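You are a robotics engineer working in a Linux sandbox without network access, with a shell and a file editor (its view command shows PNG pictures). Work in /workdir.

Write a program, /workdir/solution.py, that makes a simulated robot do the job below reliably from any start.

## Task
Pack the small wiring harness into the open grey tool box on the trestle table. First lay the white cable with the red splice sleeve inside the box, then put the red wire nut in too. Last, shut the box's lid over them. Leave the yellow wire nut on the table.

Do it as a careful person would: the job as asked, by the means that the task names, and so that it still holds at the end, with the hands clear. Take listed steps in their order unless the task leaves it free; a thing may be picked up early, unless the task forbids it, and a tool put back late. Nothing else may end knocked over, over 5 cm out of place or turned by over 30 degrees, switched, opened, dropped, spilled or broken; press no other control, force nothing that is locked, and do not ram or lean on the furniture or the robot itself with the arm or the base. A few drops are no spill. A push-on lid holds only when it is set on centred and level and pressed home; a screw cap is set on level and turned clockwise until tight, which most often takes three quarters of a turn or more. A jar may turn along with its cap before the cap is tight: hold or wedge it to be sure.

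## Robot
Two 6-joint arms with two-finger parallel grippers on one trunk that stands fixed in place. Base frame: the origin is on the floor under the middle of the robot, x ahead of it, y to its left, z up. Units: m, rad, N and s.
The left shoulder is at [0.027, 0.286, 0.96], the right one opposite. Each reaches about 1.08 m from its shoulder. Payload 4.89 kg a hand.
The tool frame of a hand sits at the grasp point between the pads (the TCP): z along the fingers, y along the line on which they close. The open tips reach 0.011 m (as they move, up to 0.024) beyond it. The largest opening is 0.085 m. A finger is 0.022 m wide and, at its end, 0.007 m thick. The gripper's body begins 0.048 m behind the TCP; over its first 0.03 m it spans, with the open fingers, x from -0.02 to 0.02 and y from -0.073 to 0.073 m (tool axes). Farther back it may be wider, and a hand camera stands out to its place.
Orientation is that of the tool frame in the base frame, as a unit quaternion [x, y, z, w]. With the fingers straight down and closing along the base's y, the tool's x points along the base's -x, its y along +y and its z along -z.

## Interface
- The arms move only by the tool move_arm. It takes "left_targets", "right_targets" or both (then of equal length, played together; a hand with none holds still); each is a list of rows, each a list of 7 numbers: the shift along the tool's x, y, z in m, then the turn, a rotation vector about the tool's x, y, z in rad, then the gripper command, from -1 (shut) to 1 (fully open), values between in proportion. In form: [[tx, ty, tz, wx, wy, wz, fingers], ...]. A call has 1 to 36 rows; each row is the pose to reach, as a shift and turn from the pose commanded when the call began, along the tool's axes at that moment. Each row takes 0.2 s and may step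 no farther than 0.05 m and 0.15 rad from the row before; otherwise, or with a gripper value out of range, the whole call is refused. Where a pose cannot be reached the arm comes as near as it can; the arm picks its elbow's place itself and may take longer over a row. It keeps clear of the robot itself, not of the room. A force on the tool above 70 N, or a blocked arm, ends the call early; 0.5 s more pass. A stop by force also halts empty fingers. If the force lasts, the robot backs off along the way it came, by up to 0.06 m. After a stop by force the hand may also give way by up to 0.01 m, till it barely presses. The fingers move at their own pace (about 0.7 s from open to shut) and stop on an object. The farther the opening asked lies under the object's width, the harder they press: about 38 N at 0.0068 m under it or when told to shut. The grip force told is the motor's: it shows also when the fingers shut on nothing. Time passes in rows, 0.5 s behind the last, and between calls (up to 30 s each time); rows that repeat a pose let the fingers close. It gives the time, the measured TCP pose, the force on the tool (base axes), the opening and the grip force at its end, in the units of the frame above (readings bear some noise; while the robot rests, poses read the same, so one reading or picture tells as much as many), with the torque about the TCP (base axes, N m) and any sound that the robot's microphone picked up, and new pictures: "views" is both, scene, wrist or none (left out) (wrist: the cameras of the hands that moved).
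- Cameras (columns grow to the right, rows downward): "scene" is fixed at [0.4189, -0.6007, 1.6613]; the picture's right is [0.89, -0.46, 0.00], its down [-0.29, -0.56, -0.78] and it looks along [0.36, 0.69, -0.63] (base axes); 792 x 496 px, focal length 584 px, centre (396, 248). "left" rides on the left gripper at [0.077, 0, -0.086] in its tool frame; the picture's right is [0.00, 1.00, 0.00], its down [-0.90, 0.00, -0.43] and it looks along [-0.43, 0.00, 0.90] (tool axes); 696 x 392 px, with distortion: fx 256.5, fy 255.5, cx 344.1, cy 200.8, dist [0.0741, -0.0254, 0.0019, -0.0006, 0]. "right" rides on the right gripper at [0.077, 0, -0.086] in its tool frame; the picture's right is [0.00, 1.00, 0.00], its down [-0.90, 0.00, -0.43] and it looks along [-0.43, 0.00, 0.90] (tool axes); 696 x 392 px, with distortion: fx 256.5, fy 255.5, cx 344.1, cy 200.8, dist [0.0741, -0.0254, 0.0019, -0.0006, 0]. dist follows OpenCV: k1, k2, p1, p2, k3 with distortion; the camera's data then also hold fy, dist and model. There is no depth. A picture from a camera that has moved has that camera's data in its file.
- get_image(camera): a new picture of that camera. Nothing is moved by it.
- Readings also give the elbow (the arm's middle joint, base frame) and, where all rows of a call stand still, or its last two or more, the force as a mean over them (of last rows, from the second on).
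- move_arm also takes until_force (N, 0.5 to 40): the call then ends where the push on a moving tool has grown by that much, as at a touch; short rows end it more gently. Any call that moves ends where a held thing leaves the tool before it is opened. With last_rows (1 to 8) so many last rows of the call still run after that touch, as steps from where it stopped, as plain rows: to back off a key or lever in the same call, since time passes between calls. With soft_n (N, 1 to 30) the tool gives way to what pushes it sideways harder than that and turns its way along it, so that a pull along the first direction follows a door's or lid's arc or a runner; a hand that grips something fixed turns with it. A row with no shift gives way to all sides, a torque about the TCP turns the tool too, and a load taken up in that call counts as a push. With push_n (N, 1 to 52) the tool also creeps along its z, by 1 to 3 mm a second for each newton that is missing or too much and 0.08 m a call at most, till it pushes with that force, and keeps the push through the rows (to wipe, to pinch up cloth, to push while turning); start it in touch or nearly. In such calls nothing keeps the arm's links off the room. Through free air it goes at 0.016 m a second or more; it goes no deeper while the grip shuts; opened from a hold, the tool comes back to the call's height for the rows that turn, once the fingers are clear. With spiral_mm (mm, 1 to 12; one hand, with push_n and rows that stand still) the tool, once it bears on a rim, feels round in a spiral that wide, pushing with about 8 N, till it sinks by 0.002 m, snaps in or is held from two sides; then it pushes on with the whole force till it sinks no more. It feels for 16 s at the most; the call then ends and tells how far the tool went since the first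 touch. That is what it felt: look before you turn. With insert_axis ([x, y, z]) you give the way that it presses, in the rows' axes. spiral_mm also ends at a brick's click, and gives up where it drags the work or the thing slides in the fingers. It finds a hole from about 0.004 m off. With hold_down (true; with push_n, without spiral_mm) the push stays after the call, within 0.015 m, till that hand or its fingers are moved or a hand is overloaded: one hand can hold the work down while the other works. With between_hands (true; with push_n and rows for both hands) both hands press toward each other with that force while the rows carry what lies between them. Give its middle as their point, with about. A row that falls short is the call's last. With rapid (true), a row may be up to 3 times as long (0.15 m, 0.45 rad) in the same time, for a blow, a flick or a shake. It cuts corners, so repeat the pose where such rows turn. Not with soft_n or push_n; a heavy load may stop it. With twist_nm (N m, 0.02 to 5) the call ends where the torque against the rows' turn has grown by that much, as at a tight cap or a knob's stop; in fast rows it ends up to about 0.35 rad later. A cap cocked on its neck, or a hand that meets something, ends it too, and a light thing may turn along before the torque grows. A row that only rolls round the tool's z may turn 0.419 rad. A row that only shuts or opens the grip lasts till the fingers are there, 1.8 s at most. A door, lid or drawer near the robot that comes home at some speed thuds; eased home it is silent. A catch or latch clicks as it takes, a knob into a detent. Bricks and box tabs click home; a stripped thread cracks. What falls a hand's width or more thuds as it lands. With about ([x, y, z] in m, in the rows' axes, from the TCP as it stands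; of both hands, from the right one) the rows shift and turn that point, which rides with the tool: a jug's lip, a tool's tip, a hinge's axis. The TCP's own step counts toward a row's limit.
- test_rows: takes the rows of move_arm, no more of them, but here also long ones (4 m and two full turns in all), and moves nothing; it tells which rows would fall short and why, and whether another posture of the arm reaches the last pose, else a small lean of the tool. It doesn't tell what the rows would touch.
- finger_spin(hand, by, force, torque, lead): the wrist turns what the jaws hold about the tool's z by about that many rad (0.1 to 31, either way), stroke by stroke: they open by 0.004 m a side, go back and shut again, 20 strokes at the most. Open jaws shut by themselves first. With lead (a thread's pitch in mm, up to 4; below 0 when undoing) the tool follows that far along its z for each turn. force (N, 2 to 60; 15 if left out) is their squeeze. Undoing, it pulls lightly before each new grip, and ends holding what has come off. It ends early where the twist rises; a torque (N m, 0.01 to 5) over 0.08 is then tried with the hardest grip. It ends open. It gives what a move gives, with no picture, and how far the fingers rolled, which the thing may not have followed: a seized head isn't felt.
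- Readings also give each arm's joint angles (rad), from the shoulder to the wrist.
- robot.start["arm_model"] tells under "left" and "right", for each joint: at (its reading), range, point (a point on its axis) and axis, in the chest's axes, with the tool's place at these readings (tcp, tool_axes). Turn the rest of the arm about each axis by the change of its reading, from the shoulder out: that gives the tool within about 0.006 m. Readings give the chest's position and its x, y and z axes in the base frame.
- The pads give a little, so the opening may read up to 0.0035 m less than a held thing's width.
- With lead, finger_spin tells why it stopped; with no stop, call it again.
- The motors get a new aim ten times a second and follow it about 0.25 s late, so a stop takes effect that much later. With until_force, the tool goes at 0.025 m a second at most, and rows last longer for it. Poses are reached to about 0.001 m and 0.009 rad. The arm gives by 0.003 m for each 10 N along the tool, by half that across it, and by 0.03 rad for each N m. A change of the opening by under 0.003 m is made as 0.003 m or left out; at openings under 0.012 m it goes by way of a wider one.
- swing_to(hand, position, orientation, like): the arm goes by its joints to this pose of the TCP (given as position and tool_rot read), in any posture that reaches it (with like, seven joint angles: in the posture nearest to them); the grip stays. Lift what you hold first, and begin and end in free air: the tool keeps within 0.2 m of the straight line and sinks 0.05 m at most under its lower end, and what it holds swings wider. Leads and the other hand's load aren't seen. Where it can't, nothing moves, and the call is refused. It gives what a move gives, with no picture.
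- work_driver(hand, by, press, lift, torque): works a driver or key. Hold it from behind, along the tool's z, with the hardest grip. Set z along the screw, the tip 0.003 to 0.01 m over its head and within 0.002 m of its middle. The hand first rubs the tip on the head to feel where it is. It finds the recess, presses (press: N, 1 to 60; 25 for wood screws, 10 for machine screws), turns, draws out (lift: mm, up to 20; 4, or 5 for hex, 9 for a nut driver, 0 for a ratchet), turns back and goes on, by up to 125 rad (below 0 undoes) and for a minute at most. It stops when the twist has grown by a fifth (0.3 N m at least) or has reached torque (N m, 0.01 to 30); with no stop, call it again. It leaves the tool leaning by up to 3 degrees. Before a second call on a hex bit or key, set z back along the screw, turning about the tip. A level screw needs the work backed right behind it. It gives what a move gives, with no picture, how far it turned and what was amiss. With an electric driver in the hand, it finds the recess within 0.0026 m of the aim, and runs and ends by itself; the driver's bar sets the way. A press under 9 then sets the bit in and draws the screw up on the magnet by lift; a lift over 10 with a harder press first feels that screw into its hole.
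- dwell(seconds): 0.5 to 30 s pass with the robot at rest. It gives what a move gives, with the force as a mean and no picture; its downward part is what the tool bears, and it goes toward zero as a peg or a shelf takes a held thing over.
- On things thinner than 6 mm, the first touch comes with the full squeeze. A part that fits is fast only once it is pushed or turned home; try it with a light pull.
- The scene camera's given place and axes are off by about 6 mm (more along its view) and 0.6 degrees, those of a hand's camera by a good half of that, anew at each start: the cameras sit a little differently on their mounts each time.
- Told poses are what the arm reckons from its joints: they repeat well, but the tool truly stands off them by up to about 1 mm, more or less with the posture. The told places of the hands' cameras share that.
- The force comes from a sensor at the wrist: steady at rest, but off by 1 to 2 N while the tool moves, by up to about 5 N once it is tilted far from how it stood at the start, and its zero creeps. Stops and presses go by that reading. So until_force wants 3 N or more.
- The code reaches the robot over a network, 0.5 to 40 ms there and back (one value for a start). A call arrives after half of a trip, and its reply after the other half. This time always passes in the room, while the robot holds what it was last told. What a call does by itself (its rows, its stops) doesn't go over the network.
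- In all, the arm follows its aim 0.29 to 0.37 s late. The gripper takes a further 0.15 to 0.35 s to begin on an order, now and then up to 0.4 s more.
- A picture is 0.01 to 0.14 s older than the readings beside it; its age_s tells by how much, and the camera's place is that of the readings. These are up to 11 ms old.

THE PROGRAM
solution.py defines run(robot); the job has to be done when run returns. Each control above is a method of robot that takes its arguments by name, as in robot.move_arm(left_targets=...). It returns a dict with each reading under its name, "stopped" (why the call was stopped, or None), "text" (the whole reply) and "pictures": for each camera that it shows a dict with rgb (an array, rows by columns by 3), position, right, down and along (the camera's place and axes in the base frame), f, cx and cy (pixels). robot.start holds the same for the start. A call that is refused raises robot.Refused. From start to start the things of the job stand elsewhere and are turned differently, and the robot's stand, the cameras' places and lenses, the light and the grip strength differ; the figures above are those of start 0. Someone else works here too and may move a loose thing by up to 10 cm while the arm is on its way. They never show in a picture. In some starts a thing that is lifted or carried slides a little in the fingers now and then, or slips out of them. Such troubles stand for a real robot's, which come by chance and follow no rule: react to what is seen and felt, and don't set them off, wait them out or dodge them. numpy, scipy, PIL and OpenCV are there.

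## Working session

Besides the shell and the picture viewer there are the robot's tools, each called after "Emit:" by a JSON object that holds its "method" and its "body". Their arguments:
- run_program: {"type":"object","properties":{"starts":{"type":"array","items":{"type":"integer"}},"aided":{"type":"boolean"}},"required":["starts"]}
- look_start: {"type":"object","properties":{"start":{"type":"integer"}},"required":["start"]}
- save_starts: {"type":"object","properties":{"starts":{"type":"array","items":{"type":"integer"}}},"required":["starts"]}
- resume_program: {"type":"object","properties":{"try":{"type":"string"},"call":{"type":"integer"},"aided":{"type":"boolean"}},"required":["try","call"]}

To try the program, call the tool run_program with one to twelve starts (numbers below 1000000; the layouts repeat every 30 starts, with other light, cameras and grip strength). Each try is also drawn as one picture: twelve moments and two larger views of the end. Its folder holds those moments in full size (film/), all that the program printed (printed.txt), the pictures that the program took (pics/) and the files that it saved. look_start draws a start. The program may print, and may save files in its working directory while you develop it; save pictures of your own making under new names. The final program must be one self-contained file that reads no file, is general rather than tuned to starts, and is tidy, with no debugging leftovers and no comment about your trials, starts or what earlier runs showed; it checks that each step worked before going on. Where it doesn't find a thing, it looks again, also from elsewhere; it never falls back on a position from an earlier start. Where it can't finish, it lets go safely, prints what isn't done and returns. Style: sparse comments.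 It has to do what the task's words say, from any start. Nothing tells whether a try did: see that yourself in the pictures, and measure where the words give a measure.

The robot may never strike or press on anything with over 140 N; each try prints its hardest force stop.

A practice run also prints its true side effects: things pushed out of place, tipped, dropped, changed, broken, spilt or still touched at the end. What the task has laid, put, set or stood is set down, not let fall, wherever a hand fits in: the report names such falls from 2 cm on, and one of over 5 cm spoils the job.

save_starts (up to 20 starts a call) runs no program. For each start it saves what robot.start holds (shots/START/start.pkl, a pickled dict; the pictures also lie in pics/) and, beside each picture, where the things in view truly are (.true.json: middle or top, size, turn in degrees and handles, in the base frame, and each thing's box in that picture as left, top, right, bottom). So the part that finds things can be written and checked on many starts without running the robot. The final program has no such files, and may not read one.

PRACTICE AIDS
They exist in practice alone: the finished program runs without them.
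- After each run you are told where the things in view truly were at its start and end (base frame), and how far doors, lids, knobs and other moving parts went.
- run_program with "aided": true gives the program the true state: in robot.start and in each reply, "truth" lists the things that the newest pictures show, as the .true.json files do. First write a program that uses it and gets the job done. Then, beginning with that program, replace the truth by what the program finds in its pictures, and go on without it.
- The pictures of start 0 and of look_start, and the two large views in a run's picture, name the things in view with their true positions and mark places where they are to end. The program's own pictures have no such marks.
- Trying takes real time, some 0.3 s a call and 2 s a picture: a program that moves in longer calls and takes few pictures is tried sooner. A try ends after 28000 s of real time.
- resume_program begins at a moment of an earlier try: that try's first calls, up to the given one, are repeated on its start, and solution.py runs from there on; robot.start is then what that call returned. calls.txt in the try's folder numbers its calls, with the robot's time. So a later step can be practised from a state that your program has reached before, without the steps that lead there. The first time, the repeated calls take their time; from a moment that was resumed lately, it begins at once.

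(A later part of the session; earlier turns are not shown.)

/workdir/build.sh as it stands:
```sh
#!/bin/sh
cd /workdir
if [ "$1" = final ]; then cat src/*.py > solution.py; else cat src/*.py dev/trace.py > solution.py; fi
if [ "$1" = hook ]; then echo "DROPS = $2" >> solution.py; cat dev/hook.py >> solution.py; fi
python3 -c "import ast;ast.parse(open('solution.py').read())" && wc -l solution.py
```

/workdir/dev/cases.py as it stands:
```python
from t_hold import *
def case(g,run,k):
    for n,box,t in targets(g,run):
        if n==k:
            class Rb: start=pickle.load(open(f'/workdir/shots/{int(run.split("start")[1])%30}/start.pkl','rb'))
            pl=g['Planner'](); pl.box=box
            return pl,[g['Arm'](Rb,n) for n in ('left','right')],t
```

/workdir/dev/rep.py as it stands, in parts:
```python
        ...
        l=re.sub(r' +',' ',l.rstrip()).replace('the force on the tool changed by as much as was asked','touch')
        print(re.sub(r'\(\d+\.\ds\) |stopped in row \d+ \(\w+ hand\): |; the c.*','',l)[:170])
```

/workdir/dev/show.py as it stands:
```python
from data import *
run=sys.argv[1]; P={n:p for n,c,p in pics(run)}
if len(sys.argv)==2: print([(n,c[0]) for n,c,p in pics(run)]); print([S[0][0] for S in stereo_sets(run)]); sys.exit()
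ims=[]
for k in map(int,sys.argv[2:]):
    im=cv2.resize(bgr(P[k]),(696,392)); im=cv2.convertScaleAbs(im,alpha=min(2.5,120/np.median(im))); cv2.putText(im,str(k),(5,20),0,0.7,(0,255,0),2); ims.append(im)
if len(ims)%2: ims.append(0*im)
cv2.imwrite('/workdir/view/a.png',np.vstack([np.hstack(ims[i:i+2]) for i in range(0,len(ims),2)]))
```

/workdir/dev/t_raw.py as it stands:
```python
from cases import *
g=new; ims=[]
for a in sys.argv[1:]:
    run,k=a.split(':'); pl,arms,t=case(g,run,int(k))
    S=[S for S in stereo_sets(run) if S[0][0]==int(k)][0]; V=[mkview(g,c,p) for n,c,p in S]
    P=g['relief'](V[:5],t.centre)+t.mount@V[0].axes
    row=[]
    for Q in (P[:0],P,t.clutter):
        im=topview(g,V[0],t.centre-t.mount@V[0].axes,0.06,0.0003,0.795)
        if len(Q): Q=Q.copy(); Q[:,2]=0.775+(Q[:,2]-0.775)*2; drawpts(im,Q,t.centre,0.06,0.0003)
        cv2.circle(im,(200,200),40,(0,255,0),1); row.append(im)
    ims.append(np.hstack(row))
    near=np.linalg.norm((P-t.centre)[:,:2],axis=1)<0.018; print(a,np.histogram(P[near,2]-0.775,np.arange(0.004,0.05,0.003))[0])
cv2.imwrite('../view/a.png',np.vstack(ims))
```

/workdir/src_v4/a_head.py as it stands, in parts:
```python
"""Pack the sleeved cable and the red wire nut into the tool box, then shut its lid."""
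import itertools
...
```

Emit:
{"method": "run_program", "body": {"starts": [254,255,256,257,258,259,262,263], "aided": false}}

```text
start 254: the program ran to its end; ended at 299 s after 128 calls; force stops 0; side effects: none; picture: runs/032_start254/film.png
truly, at the start (base frame, m): sleeved cable splice middle [0.782, 0.384, 0.78], turned 161.0 degrees; tool box middle [0.717, -0.06, 0.836], turned 82.0 degrees; wire nut middle [0.886, 0.254, 0.788], turned 3.0 degrees; tool box lid middle [0.544, -0.035, 0.992], turned to 105.0 degrees (shut 0.0, open 105.0)
truly, at the end (base frame, m): sleeved cable splice middle [0.697, 0.019, 0.784], turned -86.0 degrees; tool box middle [0.717, -0.06, 0.836], turned 82.0 degrees; wire nut middle [0.733, 0.041, 0.792], turned 47.0 degrees; tool box lid middle [0.718, -0.06, 0.942], turned to -0.0 degrees (shut 0.0, open 105.0)
truly, parts that move: tool box lid turns from 0 (shut) to 105 (open) degrees: 105 at the start, -0 to 105 on the way, -0 at the end; screw gun chuck turns from 0 (shut) to 360 (open) degrees: -0 at the start, -0 to -0 on the way, -0 at the end; second cleat screw slides from 0 (shut) to 10 (open) mm: 0 at the start, 0 to 0 on the way, 0 at the end; third cleat screw slides from 0 (shut) to 16 (open) mm: -0 at the start, -0 to -0 on the way, -0 at the end; first cleat screw slides from 0 (shut) to 10 (open) mm: 0 at the start, 0 to 0 on the way, 0 at the end; screw gun direction switch slides from 0 (shut) to 8 (open) mm: 0 at the start, 0 to 0 on the way, 0 at the end; screw gun trigger slides from 0 (shut) to 8 (open) mm: -0 at the start, -0 to -0 on the way, -0 at the end; pack five release button turns from 0 (shut) to 12 (open) degrees: -0 at the start, -0 to -0 on the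 way, -0 at the end

start 255: the program ran to its end; ended at 373 s after 152 calls; force stops 0; side effects: none; picture: runs/032_start255/film.png
truly, at the start (base frame, m): sleeved cable splice middle [0.754, 0.307, 0.78], turned -92.0 degrees; tool box middle [0.74, -0.2, 0.836], turned -90.0 degrees; wire nut middle [1.008, 0.127, 0.788], turned 148.0 degrees; tool box lid middle [0.915, -0.2, 0.992], turned to 105.0 degrees (shut 0.0, open 105.0)
truly, at the end (base frame, m): sleeved cable splice middle [0.738, -0.128, 0.784], turned -119.0 degrees; tool box middle [0.74, -0.2, 0.836], turned -90.0 degrees; wire nut middle [0.741, -0.253, 0.792], turned 86.0 degrees; tool box lid middle [0.739, -0.2, 0.942], turned to -0.0 degrees (shut 0.0, open 105.0)
truly, parts that move: tool box lid turns from 0 (shut) to 105 (open) degrees: 105 at the start, -0 to 105 on the way, -0 at the end; screw gun chuck turns from 0 (shut) to 360 (open) degrees: -0 at the start, -0 to -0 on the way, -0 at the end; second cleat screw slides from 0 (shut) to 10 (open) mm: 0 at the start, 0 to 0 on the way, 0 at the end; third cleat screw slides from 0 (shut) to 16 (open) mm: -0 at the start, -0 to -0 on the way, -0 at the end; first cleat screw slides from 0 (shut) to 10 (open) mm: 0 at the start, 0 to 0 on the way, 0 at the end; pack six release button turns from 0 (shut) to 12 (open) degrees: -0 at the start, -0 to -0 on the way, -0 at the end; table charger switch turns from 0 (shut) to 52 (open) degrees: -0 at the start, -0 to -0 on the way, -0 at the end; screw gun trigger slides from 0 (shut) to 8 (open) mm: -0 at the start, -0 to -0 on the way, -0 at the end

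start 256: the program ran to its end; ended at 224 s after 84 calls; force stops 0; side effects: none; picture: runs/032_start256/film.png
truly, at the start (base frame, m): sleeved cable splice middle [0.679, 0.226, 0.78], turned 143.0 degrees; tool box middle [0.69, -0.1, 0.836], turned -90.0 degrees; wire nut middle [0.952, 0.205, 0.788], turned -23.0 degrees; tool box lid middle [0.865, -0.1, 0.992], turned to 105.0 degrees (shut 0.0, open 105.0)
truly, at the end (base frame, m): sleeved cable splice middle [0.689, -0.049, 0.784], turned 120.0 degrees; tool box middle [0.689, -0.1, 0.836], turned -90.0 degrees; wire nut middle [0.691, -0.174, 0.792], turned -90.0 degrees; tool box lid middle [0.688, -0.1, 0.942], turned to -0.0 degrees (shut 0.0, open 105.0)
truly, parts that move: tool box lid turns from 0 (shut) to 105 (open) degrees: 105 at the start, -0 to 105 on the way, -0 at the end; screw gun chuck turns from 0 (shut) to 360 (open) degrees: -0 at the start, -0 to -0 on the way, -0 at the end; screw gun direction switch slides from 0 (shut) to 8 (open) mm: 0 at the start, 0 to 0 on the way, 0 at the end; screw gun trigger slides from 0 (shut) to 8 (open) mm: -0 at the start, -0 to -0 on the way, -0 at the end; pack five release button turns from 0 (shut) to 12 (open) degrees: -0 at the start, -0 to -0 on the way, -0 at the end; third cleat screw slides from 0 (shut) to 16 (open) mm: -0 at the start, -0 to -0 on the way, -0 at the end; second cleat screw slides from 0 (shut) to 10 (open) mm: 0 at the start, 0 to 0 on the way, 0 at the end; first cleat screw slides from 0 (shut) to 10 (open) mm: 0 at the start, 0 to 0 on the way, 0 at the end

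start 257: the program ran to its end; ended at 219 s after 84 calls; force stops 0; side effects: none; picture: runs/032_start257/film.png
truly, at the start (base frame, m): sleeved cable splice middle [0.641, 0.108, 0.78], turned -37.0 degrees; tool box middle [0.677, -0.261, 0.836], turned 89.0 degrees; wire nut middle [0.974, 0.116, 0.788], turned 152.0 degrees; tool box lid middle [0.502, -0.258, 0.992], turned to 105.0 degrees (shut 0.0, open 105.0)
truly, at the end (base frame, m): sleeved cable splice middle [0.665, -0.259, 0.784], turned -121.0 degrees; tool box middle [0.677, -0.261, 0.836], turned 89.0 degrees; wire nut middle [0.694, -0.135, 0.792], turned -143.0 degrees; tool box lid middle [0.678, -0.261, 0.942], turned to -0.0 degrees (shut 0.0, open 105.0)
truly, parts that move: tool box lid turns from 0 (shut) to 105 (open) degrees: 105 at the start, -0 to 105 on the way, -0 at the end; screw gun chuck turns from 0 (shut) to 360 (open) degrees: -0 at the start, -0 to -0 on the way, -0 at the end; screw gun direction switch slides from 0 (shut) to 8 (open) mm: 0 at the start, 0 to 0 on the way, 0 at the end; screw gun trigger slides from 0 (shut) to 8 (open) mm: -0 at the start, -0 to -0 on the way, -0 at the end; pack five release button turns from 0 (shut) to 12 (open) degrees: -0 at the start, -0 to -0 on the way, -0 at the end; third cleat screw slides from 0 (shut) to 16 (open) mm: -0 at the start, -0 to -0 on the way, -0 at the end; second cleat screw slides from 0 (shut) to 10 (open) mm: 0 at the start, 0 to 0 on the way, 0 at the end; first cleat screw slides from 0 (shut) to 10 (open) mm: 0 at the start, 0 to 0 on the way, 0 at the end

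start 258: the program ran to its end; ended at 259 s after 106 calls; force stops 0; side effects: none; picture: runs/032_start258/film.png
truly, at the start (base frame, m): sleeved cable splice middle [0.745, 0.273, 0.78], turned 107.0 degrees; tool box middle [0.74, -0.2, 0.836], turned -90.0 degrees; wire nut middle [0.888, 0.21, 0.788], turned 96.0 degrees; tool box lid middle [0.915, -0.2, 0.992], turned to 105.0 degrees (shut 0.0, open 105.0)
truly, at the end (base frame, m): sleeved cable splice middle [0.741, -0.123, 0.784], turned -120.0 degrees; tool box middle [0.739, -0.2, 0.836], turned -90.0 degrees; wire nut middle [0.756, -0.249, 0.792], turned 31.0 degrees; tool box lid middle [0.738, -0.2, 0.942], turned to -0.0 degrees (shut 0.0, open 105.0)
truly, parts that move: tool box lid turns from 0 (shut) to 105 (open) degrees: 105 at the start, -0 to 105 on the way, -0 at the end; screw gun chuck turns from 0 (shut) to 360 (open) degrees: -0 at the start, -0 to -0 on the way, -0 at the end; third cleat screw slides from 0 (shut) to 16 (open) mm: -0 at the start, -0 to -0 on the way, -0 at the end; second cleat screw slides from 0 (shut) to 10 (open) mm: 0 at the start, 0 to 0 on the way, 0 at the end; first cleat screw slides from 0 (shut) to 10 (open) mm: 0 at the start, 0 to 0 on the way, 0 at the end; screw gun trigger slides from 0 (shut) to 8 (open) mm: -0 at the start, -0 to -0 on the way, -0 at the end; pack six release button turns from 0 (shut) to 12 (open) degrees: -0 at the start, -0 to -0 on the way, -0 at the end; table charger switch turns from 0 (shut) to 52 (open) degrees: -0 at the start, -0 to -0 on the way, -0 at the end

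start 259: the program ran to its end; ended at 211 s after 82 calls; force stops 0; side effects: none; picture: runs/032_start259/film.png
truly, at the start (base frame, m): sleeved cable splice middle [0.63, 0.319, 0.78], turned 30.0 degrees; tool box middle [0.686, -0.113, 0.836], turned 86.0 degrees; wire nut middle [0.823, 0.208, 0.788], turned -100.0 degrees; tool box lid middle [0.512, -0.101, 0.992], turned to 105.0 degrees (shut 0.0, open 105.0)
truly, at the end (base frame, m): sleeved cable splice middle [0.672, -0.035, 0.784], turned 56.0 degrees; tool box middle [0.686, -0.113, 0.836], turned 86.0 degrees; wire nut middle [0.683, -0.088, 0.792], turned -158.0 degrees; tool box lid middle [0.687, -0.113, 0.942], turned to -0.0 degrees (shut 0.0, open 105.0)
truly, parts that move: tool box lid turns from 0 (shut) to 105 (open) degrees: 105 at the start, -0 to 105 on the way, -0 at the end; screw gun chuck turns from 0 (shut) to 360 (open) degrees: -0 at the start, -0 to -0 on the way, -0 at the end; screw gun direction switch slides from 0 (shut) to 8 (open) mm: 0 at the start, 0 to 0 on the way, 0 at the end; screw gun trigger slides from 0 (shut) to 8 (open) mm: -0 at the start, -0 to -0 on the way, -0 at the end; third cleat screw slides from 0 (shut) to 16 (open) mm: -0 at the start, -0 to -0 on the way, -0 at the end; pack five release button turns from 0 (shut) to 12 (open) degrees: -0 at the start, -0 to -0 on the way, -0 at the end; second cleat screw slides from 0 (shut) to 10 (open) mm: 0 at the start, 0 to 0 on the way, 0 at the end; first cleat screw slides from 0 (shut) to 10 (open) mm: 0 at the start, 0 to 0 on the way, 0 at the end

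start 262: the program ran to its end; ended at 224 s after 83 calls; force stops 0; side effects: none; picture: runs/032_start262/film.png
truly, at the start (base frame, m): sleeved cable splice middle [0.641, 0.314, 0.78], turned -156.0 degrees; tool box middle [0.69, -0.15, 0.836], turned -90.0 degrees; wire nut middle [0.964, 0.166, 0.788], turned 84.0 degrees; tool box lid middle [0.865, -0.15, 0.992], turned to 105.0 degrees (shut 0.0, open 105.0)
truly, at the end (base frame, m): sleeved cable splice middle [0.689, -0.102, 0.784], turned 120.0 degrees; tool box middle [0.689, -0.15, 0.836], turned -90.0 degrees; wire nut middle [0.69, -0.253, 0.792], turned 35.0 degrees; tool box lid middle [0.688, -0.15, 0.942], turned to -0.0 degrees (shut 0.0, open 105.0)
truly, parts that move: tool box lid turns from 0 (shut) to 105 (open) degrees: 105 at the start, -0 to 105 on the way, -0 at the end; screw gun chuck turns from 0 (shut) to 360 (open) degrees: -0 at the start, -0 to -0 on the way, -0 at the end; third cleat screw slides from 0 (shut) to 16 (open) mm: -0 at the start, -0 to -0 on the way, -0 at the end; table charger switch turns from 0 (shut) to 52 (open) degrees: -0 at the start, -0 to -0 on the way, -0 at the end; second cleat screw slides from 0 (shut) to 10 (open) mm: 0 at the start, 0 to 0 on the way, 0 at the end; first cleat screw slides from 0 (shut) to 10 (open) mm: 0 at the start, 0 to 0 on the way, 0 at the end; screw gun trigger slides from 0 (shut) to 8 (open) mm: -0 at the start, -0 to -0 on the way, -0 at the end; screw gun direction switch slides from 0 (shut) to 8 (open) mm: 0 at the start, 0 to 0 on the way, 0 at the end

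start 263: the program ran to its end; ended at 329 s after 129 calls; force stops 0; side effects: none; picture: runs/032_start263/film.png
truly, at the start (base frame, m): sleeved cable splice middle [0.7, 0.359, 0.78], turned 100.0 degrees; tool box middle [0.74, -0.15, 0.836], turned -90.0 degrees; wire nut middle [1.038, 0.303, 0.788], turned 3.0 degrees; tool box lid middle [0.915, -0.15, 0.992], turned to 105.0 degrees (shut 0.0, open 105.0)
truly, at the end (base frame, m): sleeved cable splice middle [0.742, -0.102, 0.784], turned 60.0 degrees; tool box middle [0.74, -0.15, 0.836], turned -90.0 degrees; wire nut middle [0.773, -0.228, 0.786], turned -52.0 degrees; tool box lid middle [0.739, -0.15, 0.942], turned to -0.0 degrees (shut 0.0, open 105.0)
truly, parts that move: tool box lid turns from 0 (shut) to 105 (open) degrees: 105 at the start, -0 to 105 on the way, -0 at the end; screw gun chuck turns from 0 (shut) to 360 (open) degrees: -0 at the start, -0 to -0 on the way, -0 at the end; screw gun direction switch slides from 0 (shut) to 8 (open) mm: 0 at the start, 0 to 0 on the way, 0 at the end; screw gun trigger slides from 0 (shut) to 8 (open) mm: -0 at the start, -0 to -0 on the way, -0 at the end; second cleat screw slides from 0 (shut) to 10 (open) mm: 0 at the start, 0 to 0 on the way, 0 at the end; third cleat screw slides from 0 (shut) to 16 (open) mm: -0 at the start, -0 to -0 on the way, -0 at the end; pack five release button turns from 0 (shut) to 12 (open) degrees: -0 at the start, -0 to -0 on the way, -0 at the end; first cleat screw slides from 0 (shut) to 10 (open) mm: 0 at the start, 0 to 0 on the way, 0 at the end
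```

```bash
cd /workdir; python3 dev/brief.py 032
```

```text
032_start254 box L C l15 g12 SLIP@71z0.83 L C l15 g0 L L C l14 g12 set | L N l25 r- g16 set | click shut 
032_start255 box L C l2 g12 set | L N l15 GONE@135 L N l14 g15 TOUCH4@184 L N l20 g16 TOUCH10@240 L N l33 r- norake g16 set | click shut 
032_start256 box L C l1 g12 set | L N l15 g16 set | click shut 
032_start257 box L C l14 g12 set | L N l23 g16 set | click shut 
032_start258 box L C l3 g12 SLIP@73z0.97 thud nogo L C l3 g12 set | L N l14 g24 set | click shut 
032_start259 box L C l12 g12 set | L N l17 g24 set | click shut 
032_start262 box L C l2 g12 set | L N l10 g24 set | click shut 
032_start263 box L C l2 g12 set | L N l7 g16 SLIP@142z0.98 thud nogo L L N l35 r- TOUCH4@192 L N l49 r- g26 set | click shut 
```

```bash
cd /workdir; f(){ awk -F'[][]' -v a=$2 -v b=$3 '$2>a && $2<b' runs/032_start$1/log.txt | grep -v -E "look_at|shows_in.*True" | sed -E 's/ +/ /g; s/stopped in row/row/; s/the red wire nut//; s/\(..?\..s\)//; s/the force on the tool changed.*/force/' | cut -c1-170; echo; }; f 254 45 135; f 255 150 305; f 263 165 245
```

```text
[ 51.9] measure  the cable [0.7828 0.3837 0.782 ] r 1.00 yaw 161 ground 0.775 miss 0.4 pts 1077
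[ 51.9] handling  left [0.7828 0.3837 0.8 ] z [ 0. 0. -1.] y [0.32 0.95 0. ] cost 15.1
[ 66.7] way_out  [0. 0. 0.]
[ 69.0] grip 0 -> 0.012 [0.7827 0.3838 0.7998]
[ 71.7] . left {'until_force': 4.0} [0.7826 0.3839 0.8318] F [0.4 0.8 0.5] gap 0.0 row 7 (left hand): the held thing left the tool; the commanded pose is now the []
[ 73.8] grip 0.036 -> 0.0361 [0.7826 0.384 0.8318]
[ 76.6] pick  False left gap 0.0361
[ 90.8] measure  the cable [0.7829 0.3836 0.7819] r 1.00 yaw 161 ground 0.775 miss 0.5 pts 1848
[ 90.8] handling  left [0.7964 0.3794 0.8 ] z [-0. 0. -1.] y [0.32 0.95 0. ] cost 15.1
[ 109.0] way_out  [0. 0. 0.]
[ 111.4] grip 0 -> 0.0 [0.7963 0.3785 0.7999]
[ 113.7] grip 0.036 -> 0.0361 [0.7962 0.3785 0.7999]
[ 116.7] pick  False left gap 0.0361
[ 133.0] measure  the cable [0.7039 0.3497 0.7821] r 1.00 yaw 159 ground 0.775 miss 0.6 pts 213
[ 133.0] handling  left [0.7053 0.3492 0.8002] z [-0.02 0.01 -1. ] y [0.35 0.94 0. ] cost 14.8

[ 159.5] measure   [1.009 0.1272 0.7828] r 1.00 yaw 139 ground 0.775 miss 0.9 pts 3918
[ 159.5] handling  left [1.0049 0.1303 0.8025] z [ 0.27 -0.22 -0.94] y [ 0.62 0.79 -0.01] cost 14.5
[ 178.3] way_out  [ 1. -8. 0.]
[ 180.8] grip 0 -> 0.0152 [1.0031 0.127 0.803 ]
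[ 184.7] . left {'until_force': 4.0} [1.0016 0.1263 0.8215] F [ 0.3 -0.4 0.2] gap 0.0152 row 6 (left hand): force
[ 189.0] grip 0.036 -> 0.0359 [1.0058 0.1222 0.8029]
[ 192.3] pick  False left gap 0.0359
[ 213.6] measure   [1.0095 0.1193 0.7825] r 1.00 yaw 135 ground 0.775 miss 0.8 pts 3804
[ 213.6] handling  left [1.0058 0.1243 0.8026] z [ 0.25 -0.29 -0.92] y [-0.75 -0.66 0.01] cost 20.9
[ 230.3] way_out  [-1. -8. 0.]
[ 232.8] grip 0 -> 0.0155 [1.0053 0.1241 0.8021]
[ 237.5] . left {'until_force': 4.0} [0.9945 0.1285 0.8398] F [-0.7 0.9 0.8] gap 0.0155 row 8 (left hand): force
[ 240.4] . left {'until_force': 10.0} [1.0011 0.1213 0.8194] F [0.2 0.1 1.4] gap 0.0107 row 12 (left hand): force
[ 242.7] grip 0.036 -> 0.0359 [0.9998 0.122 0.8184]
[ 245.8] pick  False left gap 0.0359
[ 264.0] measure   [1.0063 0.1163 0.7827] r 1.00 yaw 145 ground 0.775 miss 0.5 pts 5010
[ 264.0] handling  left [1.0039 0.119 0.8024] z [ 0.27 -0.22 -0.94] y [ 0.63 0.78 -0. ] cost 33.4
[ 264.0] handling  right none
[ 264.0] rakes  left 0 
[ 264.0] rakes  right 0 
[ 264.0] rake  False
[ 282.1] way_out  [-1. -8. 0.]
[ 284.6] grip 0 -> 0.0155 [1.0041 0.1189 0.8024]
[ 294.1] pick  True left gap 0.0155
[ 299.0] box_moved  False [ 0.7401 -0.2024] 270.6

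[ 167.8] measure   [1.0993 0.3197 0.7826] r 1.00 yaw 98 ground 0.775 miss 0.7 pts 5139
[ 167.8] handling  left [1.0893 0.3211 0.8021] z [ 0.54 -0.07 -0.84] y [-0.14 -0.99 0. ] cost 35.2
[ 167.8] handling  right none
[ 192.2] . left {'until_force': 4.0} [1.0856 0.321 0.8095] F [-1.4 0.1 -0.2] gap 0.036 row 6 (left hand): force
[ 195.5] pick  False left gap 0.036
[ 214.3] measure   [1.0995 0.3202 0.7821] r 1.00 yaw 102 ground 0.775 miss 0.8 pts 4653
[ 214.3] handling  left [1.0877 0.3181 0.802 ] z [ 0.56 0.13 -0.82] y [ 0.23 -0.97 0. ] cost 49.5
[ 214.3] handling  right none
[ 233.8] way_out  [-1. 8. 0.]
[ 236.5] grip 0 -> 0.0264 [1.0879 0.3178 0.8021]
[ 244.2] pick  True left gap 0.0264
```

```bash
cd /workdir/dev; python3 show.py 032_start255 | tr -d " '" | cut -c 130-900; K=$(python3 show.py 032_start255 | tail -1 | tr -d '[],'); set -- $K; python3 t_raw.py 032_start255:$3 032_start255:$4
```

```text
54,l),(57,l),(59,l),(61,l),(63,l),(67,l),(71,l),(75,l),(79,l),(81,l),(83,l),(85,l),(87,l),(91,l),(107,l),(110,l),(112,l),(114,l),(116,l),(120,l),(124,l),(127,l),(137,l),(139,l),(142,l),(144,l),(146,l),(149,l),(162,l),(163,s),(169,l),(172,r),(173,s)]

032_start255:79 [ 0  0  3  3 10  4  3  0  0  3  7  1  0  0  0]
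032_start255:107 [0 0 0 3 8 3 5 1 0 0 0 0 0 0 0]
```

View /workdir/view/a.png

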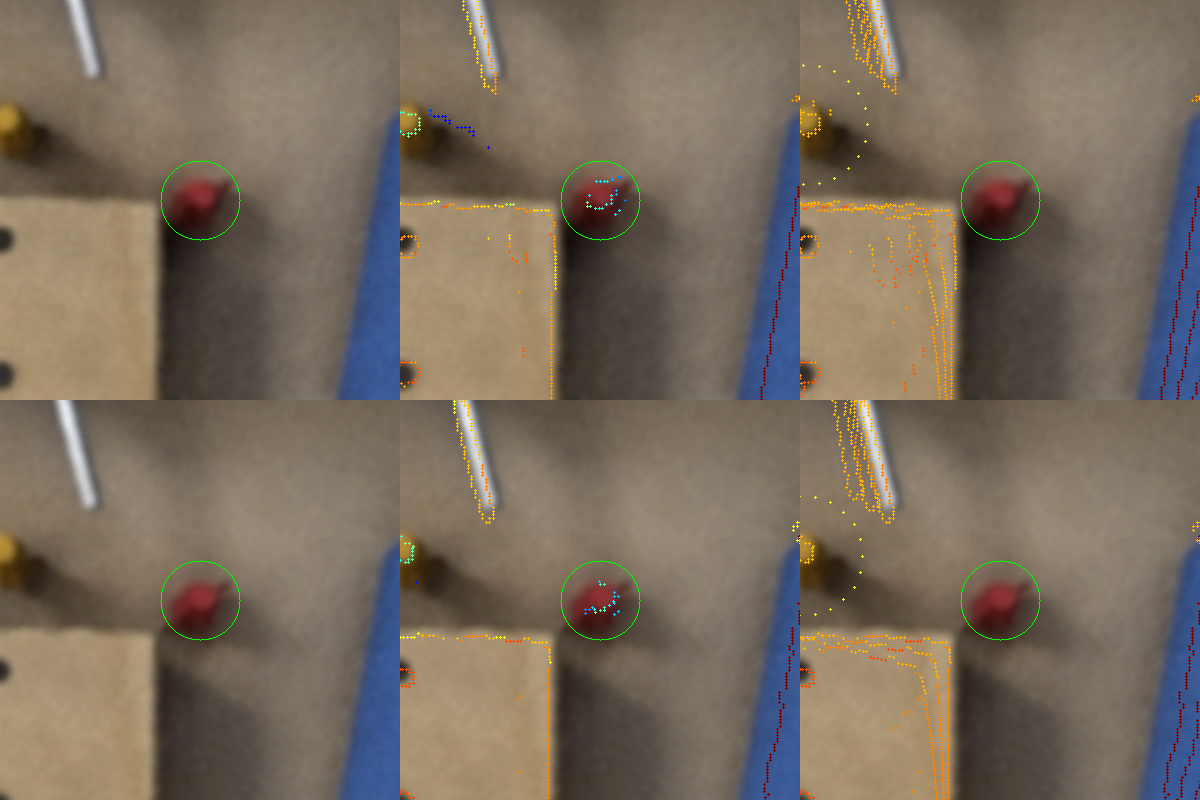

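```bash
cd /workdir && ./build.sh final && wc -l solution.py && sed -n 1,420p solution.py
```

```text
1300 solution.py
1300 solution.py
"""Pack the sleeved cable and the red wire nut into the tool box, then shut its lid."""
import itertools
from collections import deque, namedtuple

import cv2
import numpy as np
from scipy import ndimage, spatial
from scipy.spatial.transform import Rotation

UP = np.array([0.0, 0.0, 1.0])
TABLE = 0.775
CLUTTER = 0.15  # height allowed for things on the table that have not been measured
SIDEWAYS = 0.58  # farther to a side than this there may be a wall
FULL_GAP = 0.085
CAMERA = np.array([0.077, 0.0, -0.086])
CAMERA_PITCH = np.arcsin(0.43)
STEREO = 0.04 * np.array([[1, 0, 0], [0, 1, 0], [-1, 0, 0], [0, -1, 0]])


class Failed(Exception):
    pass


def unit(v):
    v = np.asarray(v, float)
    return v / np.maximum(np.linalg.norm(v, axis=-1, keepdims=True), 1e-12)


def dot(a, b):
    return (a * b).sum(-1)


def heading(angle):
    angle = np.asarray(angle, float)
    return np.stack([np.cos(angle), np.sin(angle), np.zeros_like(angle)], -1)


def frame(z, x):
    z, x = np.broadcast_arrays(unit(z), x)
    x = unit(x - z * dot(x, z)[..., None])
    return np.stack([x, np.cross(z, x), z], -1)


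def turn(vector):
    return Rotation.from_rotvec(vector).as_matrix()


def grid(*axes):
    return [a.ravel() for a in np.meshgrid(*axes, indexing="ij")]


def slab(points, low, high):
    """Signed distance to an axis-aligned block."""
    d = np.maximum(np.asarray(low) - points, points - np.asarray(high))
    return np.linalg.norm(np.maximum(d, 0), axis=-1) + np.minimum(d.max(-1), 0)


class Box:
    """The tool box: x along its length, y toward the hinge, z up from the table."""

    LENGTH, WIDTH, HEIGHT, FLOOR = 0.2, 0.101, 0.123, 0.004
    HINGE = np.array([0.0, 0.106, 0.124])
    LID_REACH, LID_DEPTH, OPEN = 0.208, 0.0555, np.radians(105)

    def __init__(self, x, y, yaw):
        self.pose = np.array([x, y, yaw])
        self.origin = np.array([x, y, TABLE])
        self.axes = turn([0, 0, yaw])

    def world(self, points):
        return self.origin + np.asarray(points, float) @ self.axes.T

    def local(self, points):
        return (np.asarray(points, float) - self.origin) @ self.axes

    @staticmethod
    def lid_axes(angle):
        """Columns: along the hinge, out from the hinge, out of the lid's top."""
        c, s = np.cos(angle), np.sin(angle)
        return np.array([[1, 0, 0], [0, -c, s], [0, s, c]])

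    def on_lid(self, points, angle):
        return self.world(self.HINGE + np.asarray(points, float) @ self.lid_axes(angle).T)

    def floor(self):
        x, y = grid(np.arange(-0.15, 0.151, 0.025), np.arange(-0.045, 0.046, 0.015))
        return self.world(np.column_stack([x, y, np.full(len(x), self.FLOOR)]))

    def apart(self, other):
        """How far a corner lies from the same corner of another box, at the most."""
        corners = np.column_stack(grid([-self.LENGTH, self.LENGTH], [-self.WIDTH, self.WIDTH], [0]))
        return np.linalg.norm(self.world(corners) - other.world(corners), axis=1).max()

    def holds(self, points):
        p = self.local(points)
        return (np.abs(p[..., :2]) < [self.LENGTH, self.WIDTH]).all(-1) & (p[..., 2] < self.HEIGHT)

    def body_distance(self, points):
        p = self.local(points)
        outer = slab(p, [-self.LENGTH, -self.WIDTH - 0.01, -1], [self.LENGTH, self.WIDTH + 0.006, self.HEIGHT])
        inner = slab(p, [0.007 - self.LENGTH, 0.006 - self.WIDTH, -1], [self.LENGTH - 0.007, self.WIDTH - 0.006, 1])
        return np.maximum(outer, -inner)

    def lid_distance(self, points, angle):
        p = (self.local(points) - self.HINGE) @ self.lid_axes(angle)
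        shell = slab(p, [-0.203, -0.003, -0.003], [0.203, self.LID_REACH + 0.003, self.LID_DEPTH])
        latches = slab(p, [-0.15, self.LID_REACH, -0.012], [0.15, self.LID_REACH + 0.012, 0.026])
        handle = slab(p, [-0.085, 0.09, 0], [0.085, 0.125, 0.088])
        return np.minimum(shell, np.minimum(latches, handle))

    def distance(self, points):
        return np.minimum(self.body_distance(points), self.lid_distance(points, self.OPEN))

    def hides(self, points, eye):
        """Whether the body or the lid, taken as solid, stands between the points and an eye."""
        def crossed(a, b, low, high):
            ends = (np.array([low, high])[:, None] - a) / np.where(np.abs(b - a) < 1e-9, 1e-9, b - a)
            return np.maximum(ends.min(0).max(-1), 0) < np.minimum(ends.max(0).min(-1), 1)

        a, b, axes = self.local(points), self.local(eye), self.lid_axes(self.OPEN)
        x, y = self.LENGTH - 0.005, self.WIDTH - 0.005
        body = [-x, -y, 0], [x, y, self.HEIGHT - 0.002]
        lid = [-x, 0.004, 0.002], [x, self.LID_REACH - 0.005, self.LID_DEPTH - 0.005]
        return crossed(a, b, *body) | crossed((a - self.HINGE) @ axes, (b - self.HINGE) @ axes, *lid)


class View:
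    """A picture without its lens distortion, with the hand that took it masked out."""

    def __init__(self, picture, arm=None):
        self.eye = np.array(picture["position"], float)
        self.axes = np.array([picture["right"], picture["down"], picture["along"]], float)
        fx, fy = picture["f"], picture.get("fy", picture["f"])
        self.K = np.array([[fx, 0, picture["cx"]], [0, fy, picture["cy"]], [0, 0, 1]])
        self.rgb = np.asarray(picture["rgb"], np.float32)
        self.height, self.width = self.rgb.shape[:2]
        clear = np.ones((self.height, self.width), np.uint8)
        if "dist" in picture:
            maps = cv2.initUndistortRectifyMap(self.K, np.array(picture["dist"], float), None, self.K,
                                               (self.width, self.height), cv2.CV_32FC1)
            self.rgb = np.clip(cv2.remap(self.rgb, *maps, cv2.INTER_CUBIC, borderMode=cv2.BORDER_REPLICATE), 0, 255)
            clear = cv2.remap(clear, *maps, cv2.INTER_NEAREST)
        if arm:
            self.hide_hand(clear, arm)
        self.clear = cv2.erode(clear, np.ones((7, 7), np.uint8), borderValue=0) > 0
        self.log = np.log(blur(self.rgb, 0.7) + 6)
        self.tensors = {}

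    def hide_hand(self, clear, arm):
        tip, half = tip_reach(arm.gap), arm.gap / 2
        for s in (-1, 1):
            finger = ((-0.016, 0.016), (s * (half - 0.005), s * (half + 0.014)), (tip + 0.005, tip - 0.04))
            links = ((-0.022, 0.022), (s * max(0, half - 0.014), s * 0.078), (tip - 0.034, -0.07))
            for block in (finger, links, ((-0.025, 0.025), (0, s * 0.04), (-0.055, -0.07))):
                corners = arm.p + np.array(list(itertools.product(*block))) @ arm.R.T
                local = (corners - self.eye) @ self.axes.T
                local[:, 2] = np.maximum(local[:, 2], 0.004)
                pixels = (local / local[:, 2:]) @ self.K[:2].T
                cv2.fillConvexPoly(clear, cv2.convexHull(pixels.astype(np.int32)), 0)

    def project(self, points):
        local = (np.asarray(points) - self.eye) @ (self.K @ self.axes).T
        return np.where(local[..., 2:] > 0.02, local[..., :2] / np.maximum(local[..., 2:], 0.02), -1e4)

    def ray(self, pixels):
        pixels = np.asarray(pixels, float)
        return unit(np.concatenate([pixels, np.ones_like(pixels[..., :1])], -1) @ np.linalg.inv(self.K @ self.axes).T)

    def at_height(self, pixels, z):
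        ray = self.ray(pixels)
        return self.eye + ray * ((z - self.eye[2]) / np.minimum(ray[..., 2], -1e-3))[..., None]

    def scale(self, point):
        """Metres per pixel at a point."""
        return float((point - self.eye) @ self.axes[2]) / self.K[0, 0]

    def index(self, pixels):
        """Rows and columns for pixels; those outside fall on the masked border."""
        return (np.clip(pixels[..., 1] + 0.5, 0, self.height - 1).astype(int),
                np.clip(pixels[..., 0] + 0.5, 0, self.width - 1).astype(int))

    def sees(self, points):
        return self.clear[self.index(self.project(points))]

    def edges(self, sigma):
        """Products of the picture's relative gradients (xx, xy, yy) at a scale."""
        if sigma not in self.tensors:
            image = np.log(blur(self.rgb, sigma) + 15)
            dx, dy = (cv2.Sobel(image, cv2.CV_32F, *d, scale=sigma / 8) for d in ((1, 0), (0, 1)))
            self.tensors[sigma] = np.dstack([(dx * dx).mean(-1), (dx * dy).mean(-1), (dy * dy).mean(-1)])
        return self.tensors[sigma]

    def colours(self, points):
        return self.log[self.index(self.project(points))]

    def plane(self, origin, right, down):
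        """The homography from a grid in space to the picture."""
        return self.K @ self.axes @ np.stack([right, down, origin - self.eye], 1)


def warp(image, homography, size):
    return cv2.warpPerspective(image, homography, size, flags=cv2.INTER_LINEAR | cv2.WARP_INVERSE_MAP)


def blur(image, sigma):
    return cv2.GaussianBlur(image, (0, 0), sigma)


def relief(views, centre, radius=0.17, cell=0.0012):
    """Points on the edges of what stands around a place, by plane-sweep stereo."""
    count = int(2 * radius / cell)
    size, eye = (count, count), views[0].eye
    corner = np.array([centre[0] - radius, centre[1] - radius, TABLE])
    heights = np.arange(-0.012, CLUTTER + 0.012, 0.003)

    def sweep(view, image, height):
        share = 1 - height / (eye[2] - TABLE)
        return warp(image, view.plane(eye + (corner - eye) * share, [cell * share, 0, 0], [0, cell * share, 0]), size)

    details = []
    for view in views:
        level = np.median(sweep(view, view.rgb, 0)[sweep(view, view.clear.astype(np.float32), 0) > 0.99])
        image = np.log(blur(view.rgb, 0.8) / level + 0.3)
        details.append(np.dstack([image - blur(image, 2.5), view.clear.astype(np.float32)]))
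    first = sweep(views[0], details[0], 0)
    energy = blur((first[..., :3] ** 2).sum(-1), 2.0) + 1e-5
    some, every = [], []
    for height in heights:
        others = [sweep(view, detail, height) for view, detail in zip(views[1:], details[1:])]
        errors = np.array([blur(((other - first)[..., :3] ** 2).sum(-1), 2.0) / energy for other in others])
        errors[np.array([other[..., 3] <= 0.99 for other in others])] = np.nan
        some.append(np.nan_to_num(np.fmin(errors[:2], errors[2:]), nan=9).mean(0))
        every.append(np.nan_to_num(errors).max(0))
    some, every, level = np.array(some), np.array(every), heights < 0.007
    # A mark on the table matches in every view; a raised edge may be hidden from one of two opposite views.
    flat = every[level].min(0) < np.maximum(1.2 * every[~level].min(0), 0.2).clip(max=0.55)
    costs = (some + 0.05 * every)[~level]
    image = sweep(views[0], blur(views[0].rgb, 1.0), 0)
    slopes = [cv2.Sobel(image * 16, cv2.CV_32F, *d).astype(np.int16) for d in ((1, 0), (0, 1))]
    steepness = np.hypot(*np.float32(slopes)).max(-1)
    edges = (cv2.Canny(*slopes, 40, 80, L2gradient=True) > 0) & (steepness > 0.4 * ndimage.maximum_filter(steepness, 11))
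    raised = edges & (first[..., 3] > 0.99) & (costs.min(0) < 0.4) & ~flat
    rows, columns = np.nonzero(raised)
    share = 1 - heights[~level][costs.argmin(0)[raised]] / (eye[2] - TABLE)
    points = eye + (corner + cell * np.stack([columns, rows, 0 * rows], 1) - eye) * share[:, None]
    return points[spatial.cKDTree(points).query_ball_point(points, 0.01, return_length=True) >= 10]


def tip_reach(gap):
    """How far the finger tips stand beyond the TCP."""
    return 0.011 + 0.013 * np.sqrt(max(0.0, 1 - (gap / FULL_GAP) ** 2))


def lowest_tip(R, gap):
    """How far the lowest corner of the finger tips lies under the TCP."""
    return np.abs(R[..., 2, :]) @ [0.011, gap / 2 + 0.007, tip_reach(0)]


def finger_tips(p, R, gap):
    middle = p + tip_reach(gap) * R[..., 2]
    return np.stack([middle + s * gap / 2 * R[..., 1] for s in (-1, 1)], -2)


def hand_balls(gap):
    """Balls (x, y, z, radius) in the tool frame that cover the hand."""
    tip, half = tip_reach(gap), gap / 2
    balls = []
    for s in (-1, 1):
        for x in (-0.007, 0.007):
            balls += [(x, s * (half + 0.0035), tip - 0.0045, 0.0045), (x, s * (half + 0.0035), tip - 0.013, 0.0045),
                      (x * 0.7, s * (half + 0.007), tip - 0.024, 0.007), (x * 0.7, s * (half + 0.008), tip - 0.036, 0.008)]
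        balls += [(0, s * (half + 0.012), tip - 0.048, 0.015)]
    for s in (-1, 1):
        balls += [(0, s * (0.034 + 0.55 * half), tip - 0.066, 0.017), (0, s * (0.046 + 0.2 * half), -0.076, 0.021),
                  (0, s * (0.5 * half + 0.008), tip - 0.072, 0.021), (0, s * 0.034, -0.088, 0.022)]
    balls += [(0, 0, -0.1, 0.04), (0, 0, -0.125, 0.044), (-0.042, 0, -0.11, 0.031)]
    balls += [(0.083, 0, -0.097, 0.028), (0.055, 0, -0.12, 0.018)]
    balls += [(0, 0, z, 0.046) for z in (-0.16, -0.195, -0.23, -0.262)]
    return np.array(balls)


class Arm:
    """One arm: its kinematics, and its moves along paths of poses."""

    def __init__(self, robot, name):
        self.robot, self.name = robot, name
        model, chest = robot.start["arm_model"][name], np.array(robot.start["chest position"])
        points, axes = np.array(model["point"]) + chest, np.array(model["axis"])
        self.side = 1.0 if name == "left" else -1.0
        self.base = np.array([points[0, 0], points[0, 1], points[1, 2]])
        self.upper = np.linalg.norm(np.cross(points[3] - points[1], axes[1]))
        self.fore = np.linalg.norm(np.cross(points[4] - points[3], axes[1]))
        self.offset = abs((points[5] - points[0]) @ axes[1])
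        self.link = abs((points[6] - points[5]) @ axes[5])
        self.length = abs((model["tcp"] + chest - points[5]) @ axes[6])
        self.limits = np.delete(np.array(model["range"]), 2, 0)
        self.opening = FULL_GAP
        self.read(robot.start)

    def read(self, reply):
        self.p = np.array(reply[self.name + "_position"])
        self.R = Rotation.from_quat(reply[self.name + "_tool_rot"]).as_matrix()
        self.gap = reply[self.name + "_finger_gap"]

    def wrist(self, p, z):
        """The wrist's centre, the arm's bearing, the elbow's axis and the fifth joint's axis."""
        centre = p - self.length * z
        d = centre - self.base
        aside = np.arcsin(np.minimum(self.offset / np.hypot(d[..., 0], d[..., 1]), 1))
        bearing = np.arctan2(d[..., 1], d[..., 0]) + self.side * aside
        across = heading(bearing + np.pi / 2)
        return centre, bearing, across, unit(np.cross(z, across))

    def solve(self, p, R):
        """Joint angles for poses, and the places of the elbow, the forearm's end and the wrist."""
        z, y = R[..., 2], R[..., 1]
        centre, bearing, across, fifth = self.wrist(p, z)
        ahead, knee = heading(bearing), centre - self.link * fifth
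        r, h = dot(knee - self.base, ahead), knee[..., 2] - self.base[2]
        cosine = (r * r + h * h - self.upper ** 2 - self.fore ** 2) / (2 * self.upper * self.fore)
        bend = np.arccos(np.clip(cosine, -1, 1))
        lift = np.arctan2(r, h) - np.arctan2(self.fore * np.sin(bend), self.upper + self.fore * np.cos(bend))
        pitch = (np.arctan2(fifth[..., 2], dot(fifth, ahead)) + lift + bend + 1.4) % (2 * np.pi) - 1.4
        swing = np.arccos(np.clip(-self.side * dot(z, across), -1, 1))
        zero = np.cross(fifth, z)
        roll = self.side * np.arctan2(-dot(np.cross(zero, y), z), dot(zero, y))
        joints = np.stack([-self.side * bearing, lift, bend, pitch, swing, roll], -1)
        elbow = self.base + self.upper * (np.sin(lift)[..., None] * ahead + np.cos(lift)[..., None] * UP)
        return joints, (elbow, knee + self.side * self.offset * across, knee, centre)

    def reaches(self, p, R):
        joints = self.solve(p, R)[0]
        inside = (joints > self.limits[:, 0] + 0.06) & (joints < self.limits[:, 1] - 0.06)
        return inside.all(-1) & (joints[..., 2] > 0.25) & (np.sin(joints[..., 4]) > 0.35)

    def balls(self, p, R, hand):
        """Centres and radii of balls that cover the hand, the wrist and the forearm."""
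        elbow, end, knee, centre = self.solve(p, R)[1]
        links = [(elbow, end, 0, 1, 10), (end, knee, -0.25, 1.15, 7), (knee, centre, -0.2, 0.5, 3)]
        centres = [a + t * (b - a) for a, b, *shares in links for t in np.linspace(*shares)]
        held = p[..., None, :] + hand[:, :3] @ np.swapaxes(R, -1, -2)
        return np.concatenate([held, np.stack(centres, -2)], -2), np.r_[hand[:, 3], np.full(len(centres), 0.052)]

    def sprawl(self, p, R):
        """How far to a side the arm stands out."""
        centres, radii = self.balls(p, R, np.array([[0, 0, 0, 0.05], [*CAMERA, 0.04]]))
        return (np.abs(centres[..., 1]) + radii).max(-1)

    def between(self, start, end, shares):
        """Poses on a straight line; the last joint turns evenly, so it never passes its stop."""
        (p0, R0), (p1, R1), t = start, end, np.asarray(shares)[:, None]
        p, z = p0 + t * (p1 - p0), unit(R0[:, 2] + t * (R1[:, 2] - R0[:, 2]))
        roll0, roll1 = self.solve(p0, R0)[0][5], self.solve(p1, R1)[0][5]
        roll = self.side * (roll0 + t * (roll1 - roll0))
        zero = np.cross(self.wrist(p, z)[3], z)
        y = zero * np.cos(roll) - np.cross(z, zero) * np.sin(roll)
        return p, np.stack([np.cross(y, z), y, z], -1)

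    def trace(self, poses, step, ease=False):
        """Poses along a path, at most `step` metres and three times as many radians apart."""
        places, turns = [], []
        for start, end in zip(poses, poses[1:]):
            R = self.between(start, end, np.linspace(0, 1, 9))[1]
            angle = 8 * Rotation.from_matrix(np.swapaxes(R[:-1], 1, 2) @ R[1:]).magnitude().max()
            count = int(max(np.linalg.norm(end[0] - start[0]), angle / 3) / step) + 1
            steps = np.r_[0.2, 0.6, np.ones(count - 1), 0.6, 0.2] if ease and count > 1 else np.ones(count)
            p, R = self.between(start, end, np.cumsum(steps) / steps.sum())
            places.append(p)
            turns.append(R)
        return np.concatenate(places), np.concatenate(turns)

    def send(self, rows, **options):
        fingers = 2 * self.opening / FULL_GAP - 1
        rows = [[*map(float, row), float(fingers)] for row in rows]
        reply = self.robot.move_arm(**{self.name + "_targets": rows}, views="none", **options)
        self.read(reply)
        return reply["stopped"]

    def move(self, *poses, step=0.04, ease=True, **options):
        """Follow the poses from where the hand is; returns why it stopped short, if it did."""
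        places, turns = self.trace([(self.p, self.R), *poses], step, ease)
        for part in np.array_split(np.arange(len(places)), (len(places) + 35) // 36):
            shifts = (places[part] - self.p) @ self.R
            rolls = Rotation.from_matrix(self.R.T @ turns[part]).as_rotvec()
            stopped = self.send(np.hstack([shifts, rolls]), **options)
            if stopped:
                return stopped
        return None

    def shift(self, vector, **options):
        return self.move((self.p + vector, self.R), **options)

    def grip(self, opening):
        self.opening = opening
        return self.send(np.zeros((5, 6)))


Seat = namedtuple("Seat", "cost arm p R centre axis")
Hold = namedtuple("Hold", "cost arm grasp hand")


def cramped(room, plenty):
    """The cost of having less than plenty of room."""
    return np.maximum(plenty - room, 0) ** 2 / plenty * 1.5


class Planner:
    """Knows what stands where, and finds poses and paths that keep clear of it."""

    def __init__(self):
        self.box = None
        self.tried = []  # where the finger tips were at earlier grasps
        self.random = np.random.default_rng(0)

    def leeway(self, arm, p, R, hand):
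        """Least distances from the arm to the level of the table's clutter, and to the box."""
        centres, radii = arm.balls(p, R, hand)
        over = (np.abs(self.box.local(centres)[..., :2]) < [Box.LENGTH, Box.WIDTH]).all(-1)
        distances = np.where(over, 1, centres[..., 2] - TABLE - CLUTTER), self.box.distance(centres)
        return np.stack([(distance - radii).min(-1) for distance in distances], -1)
```

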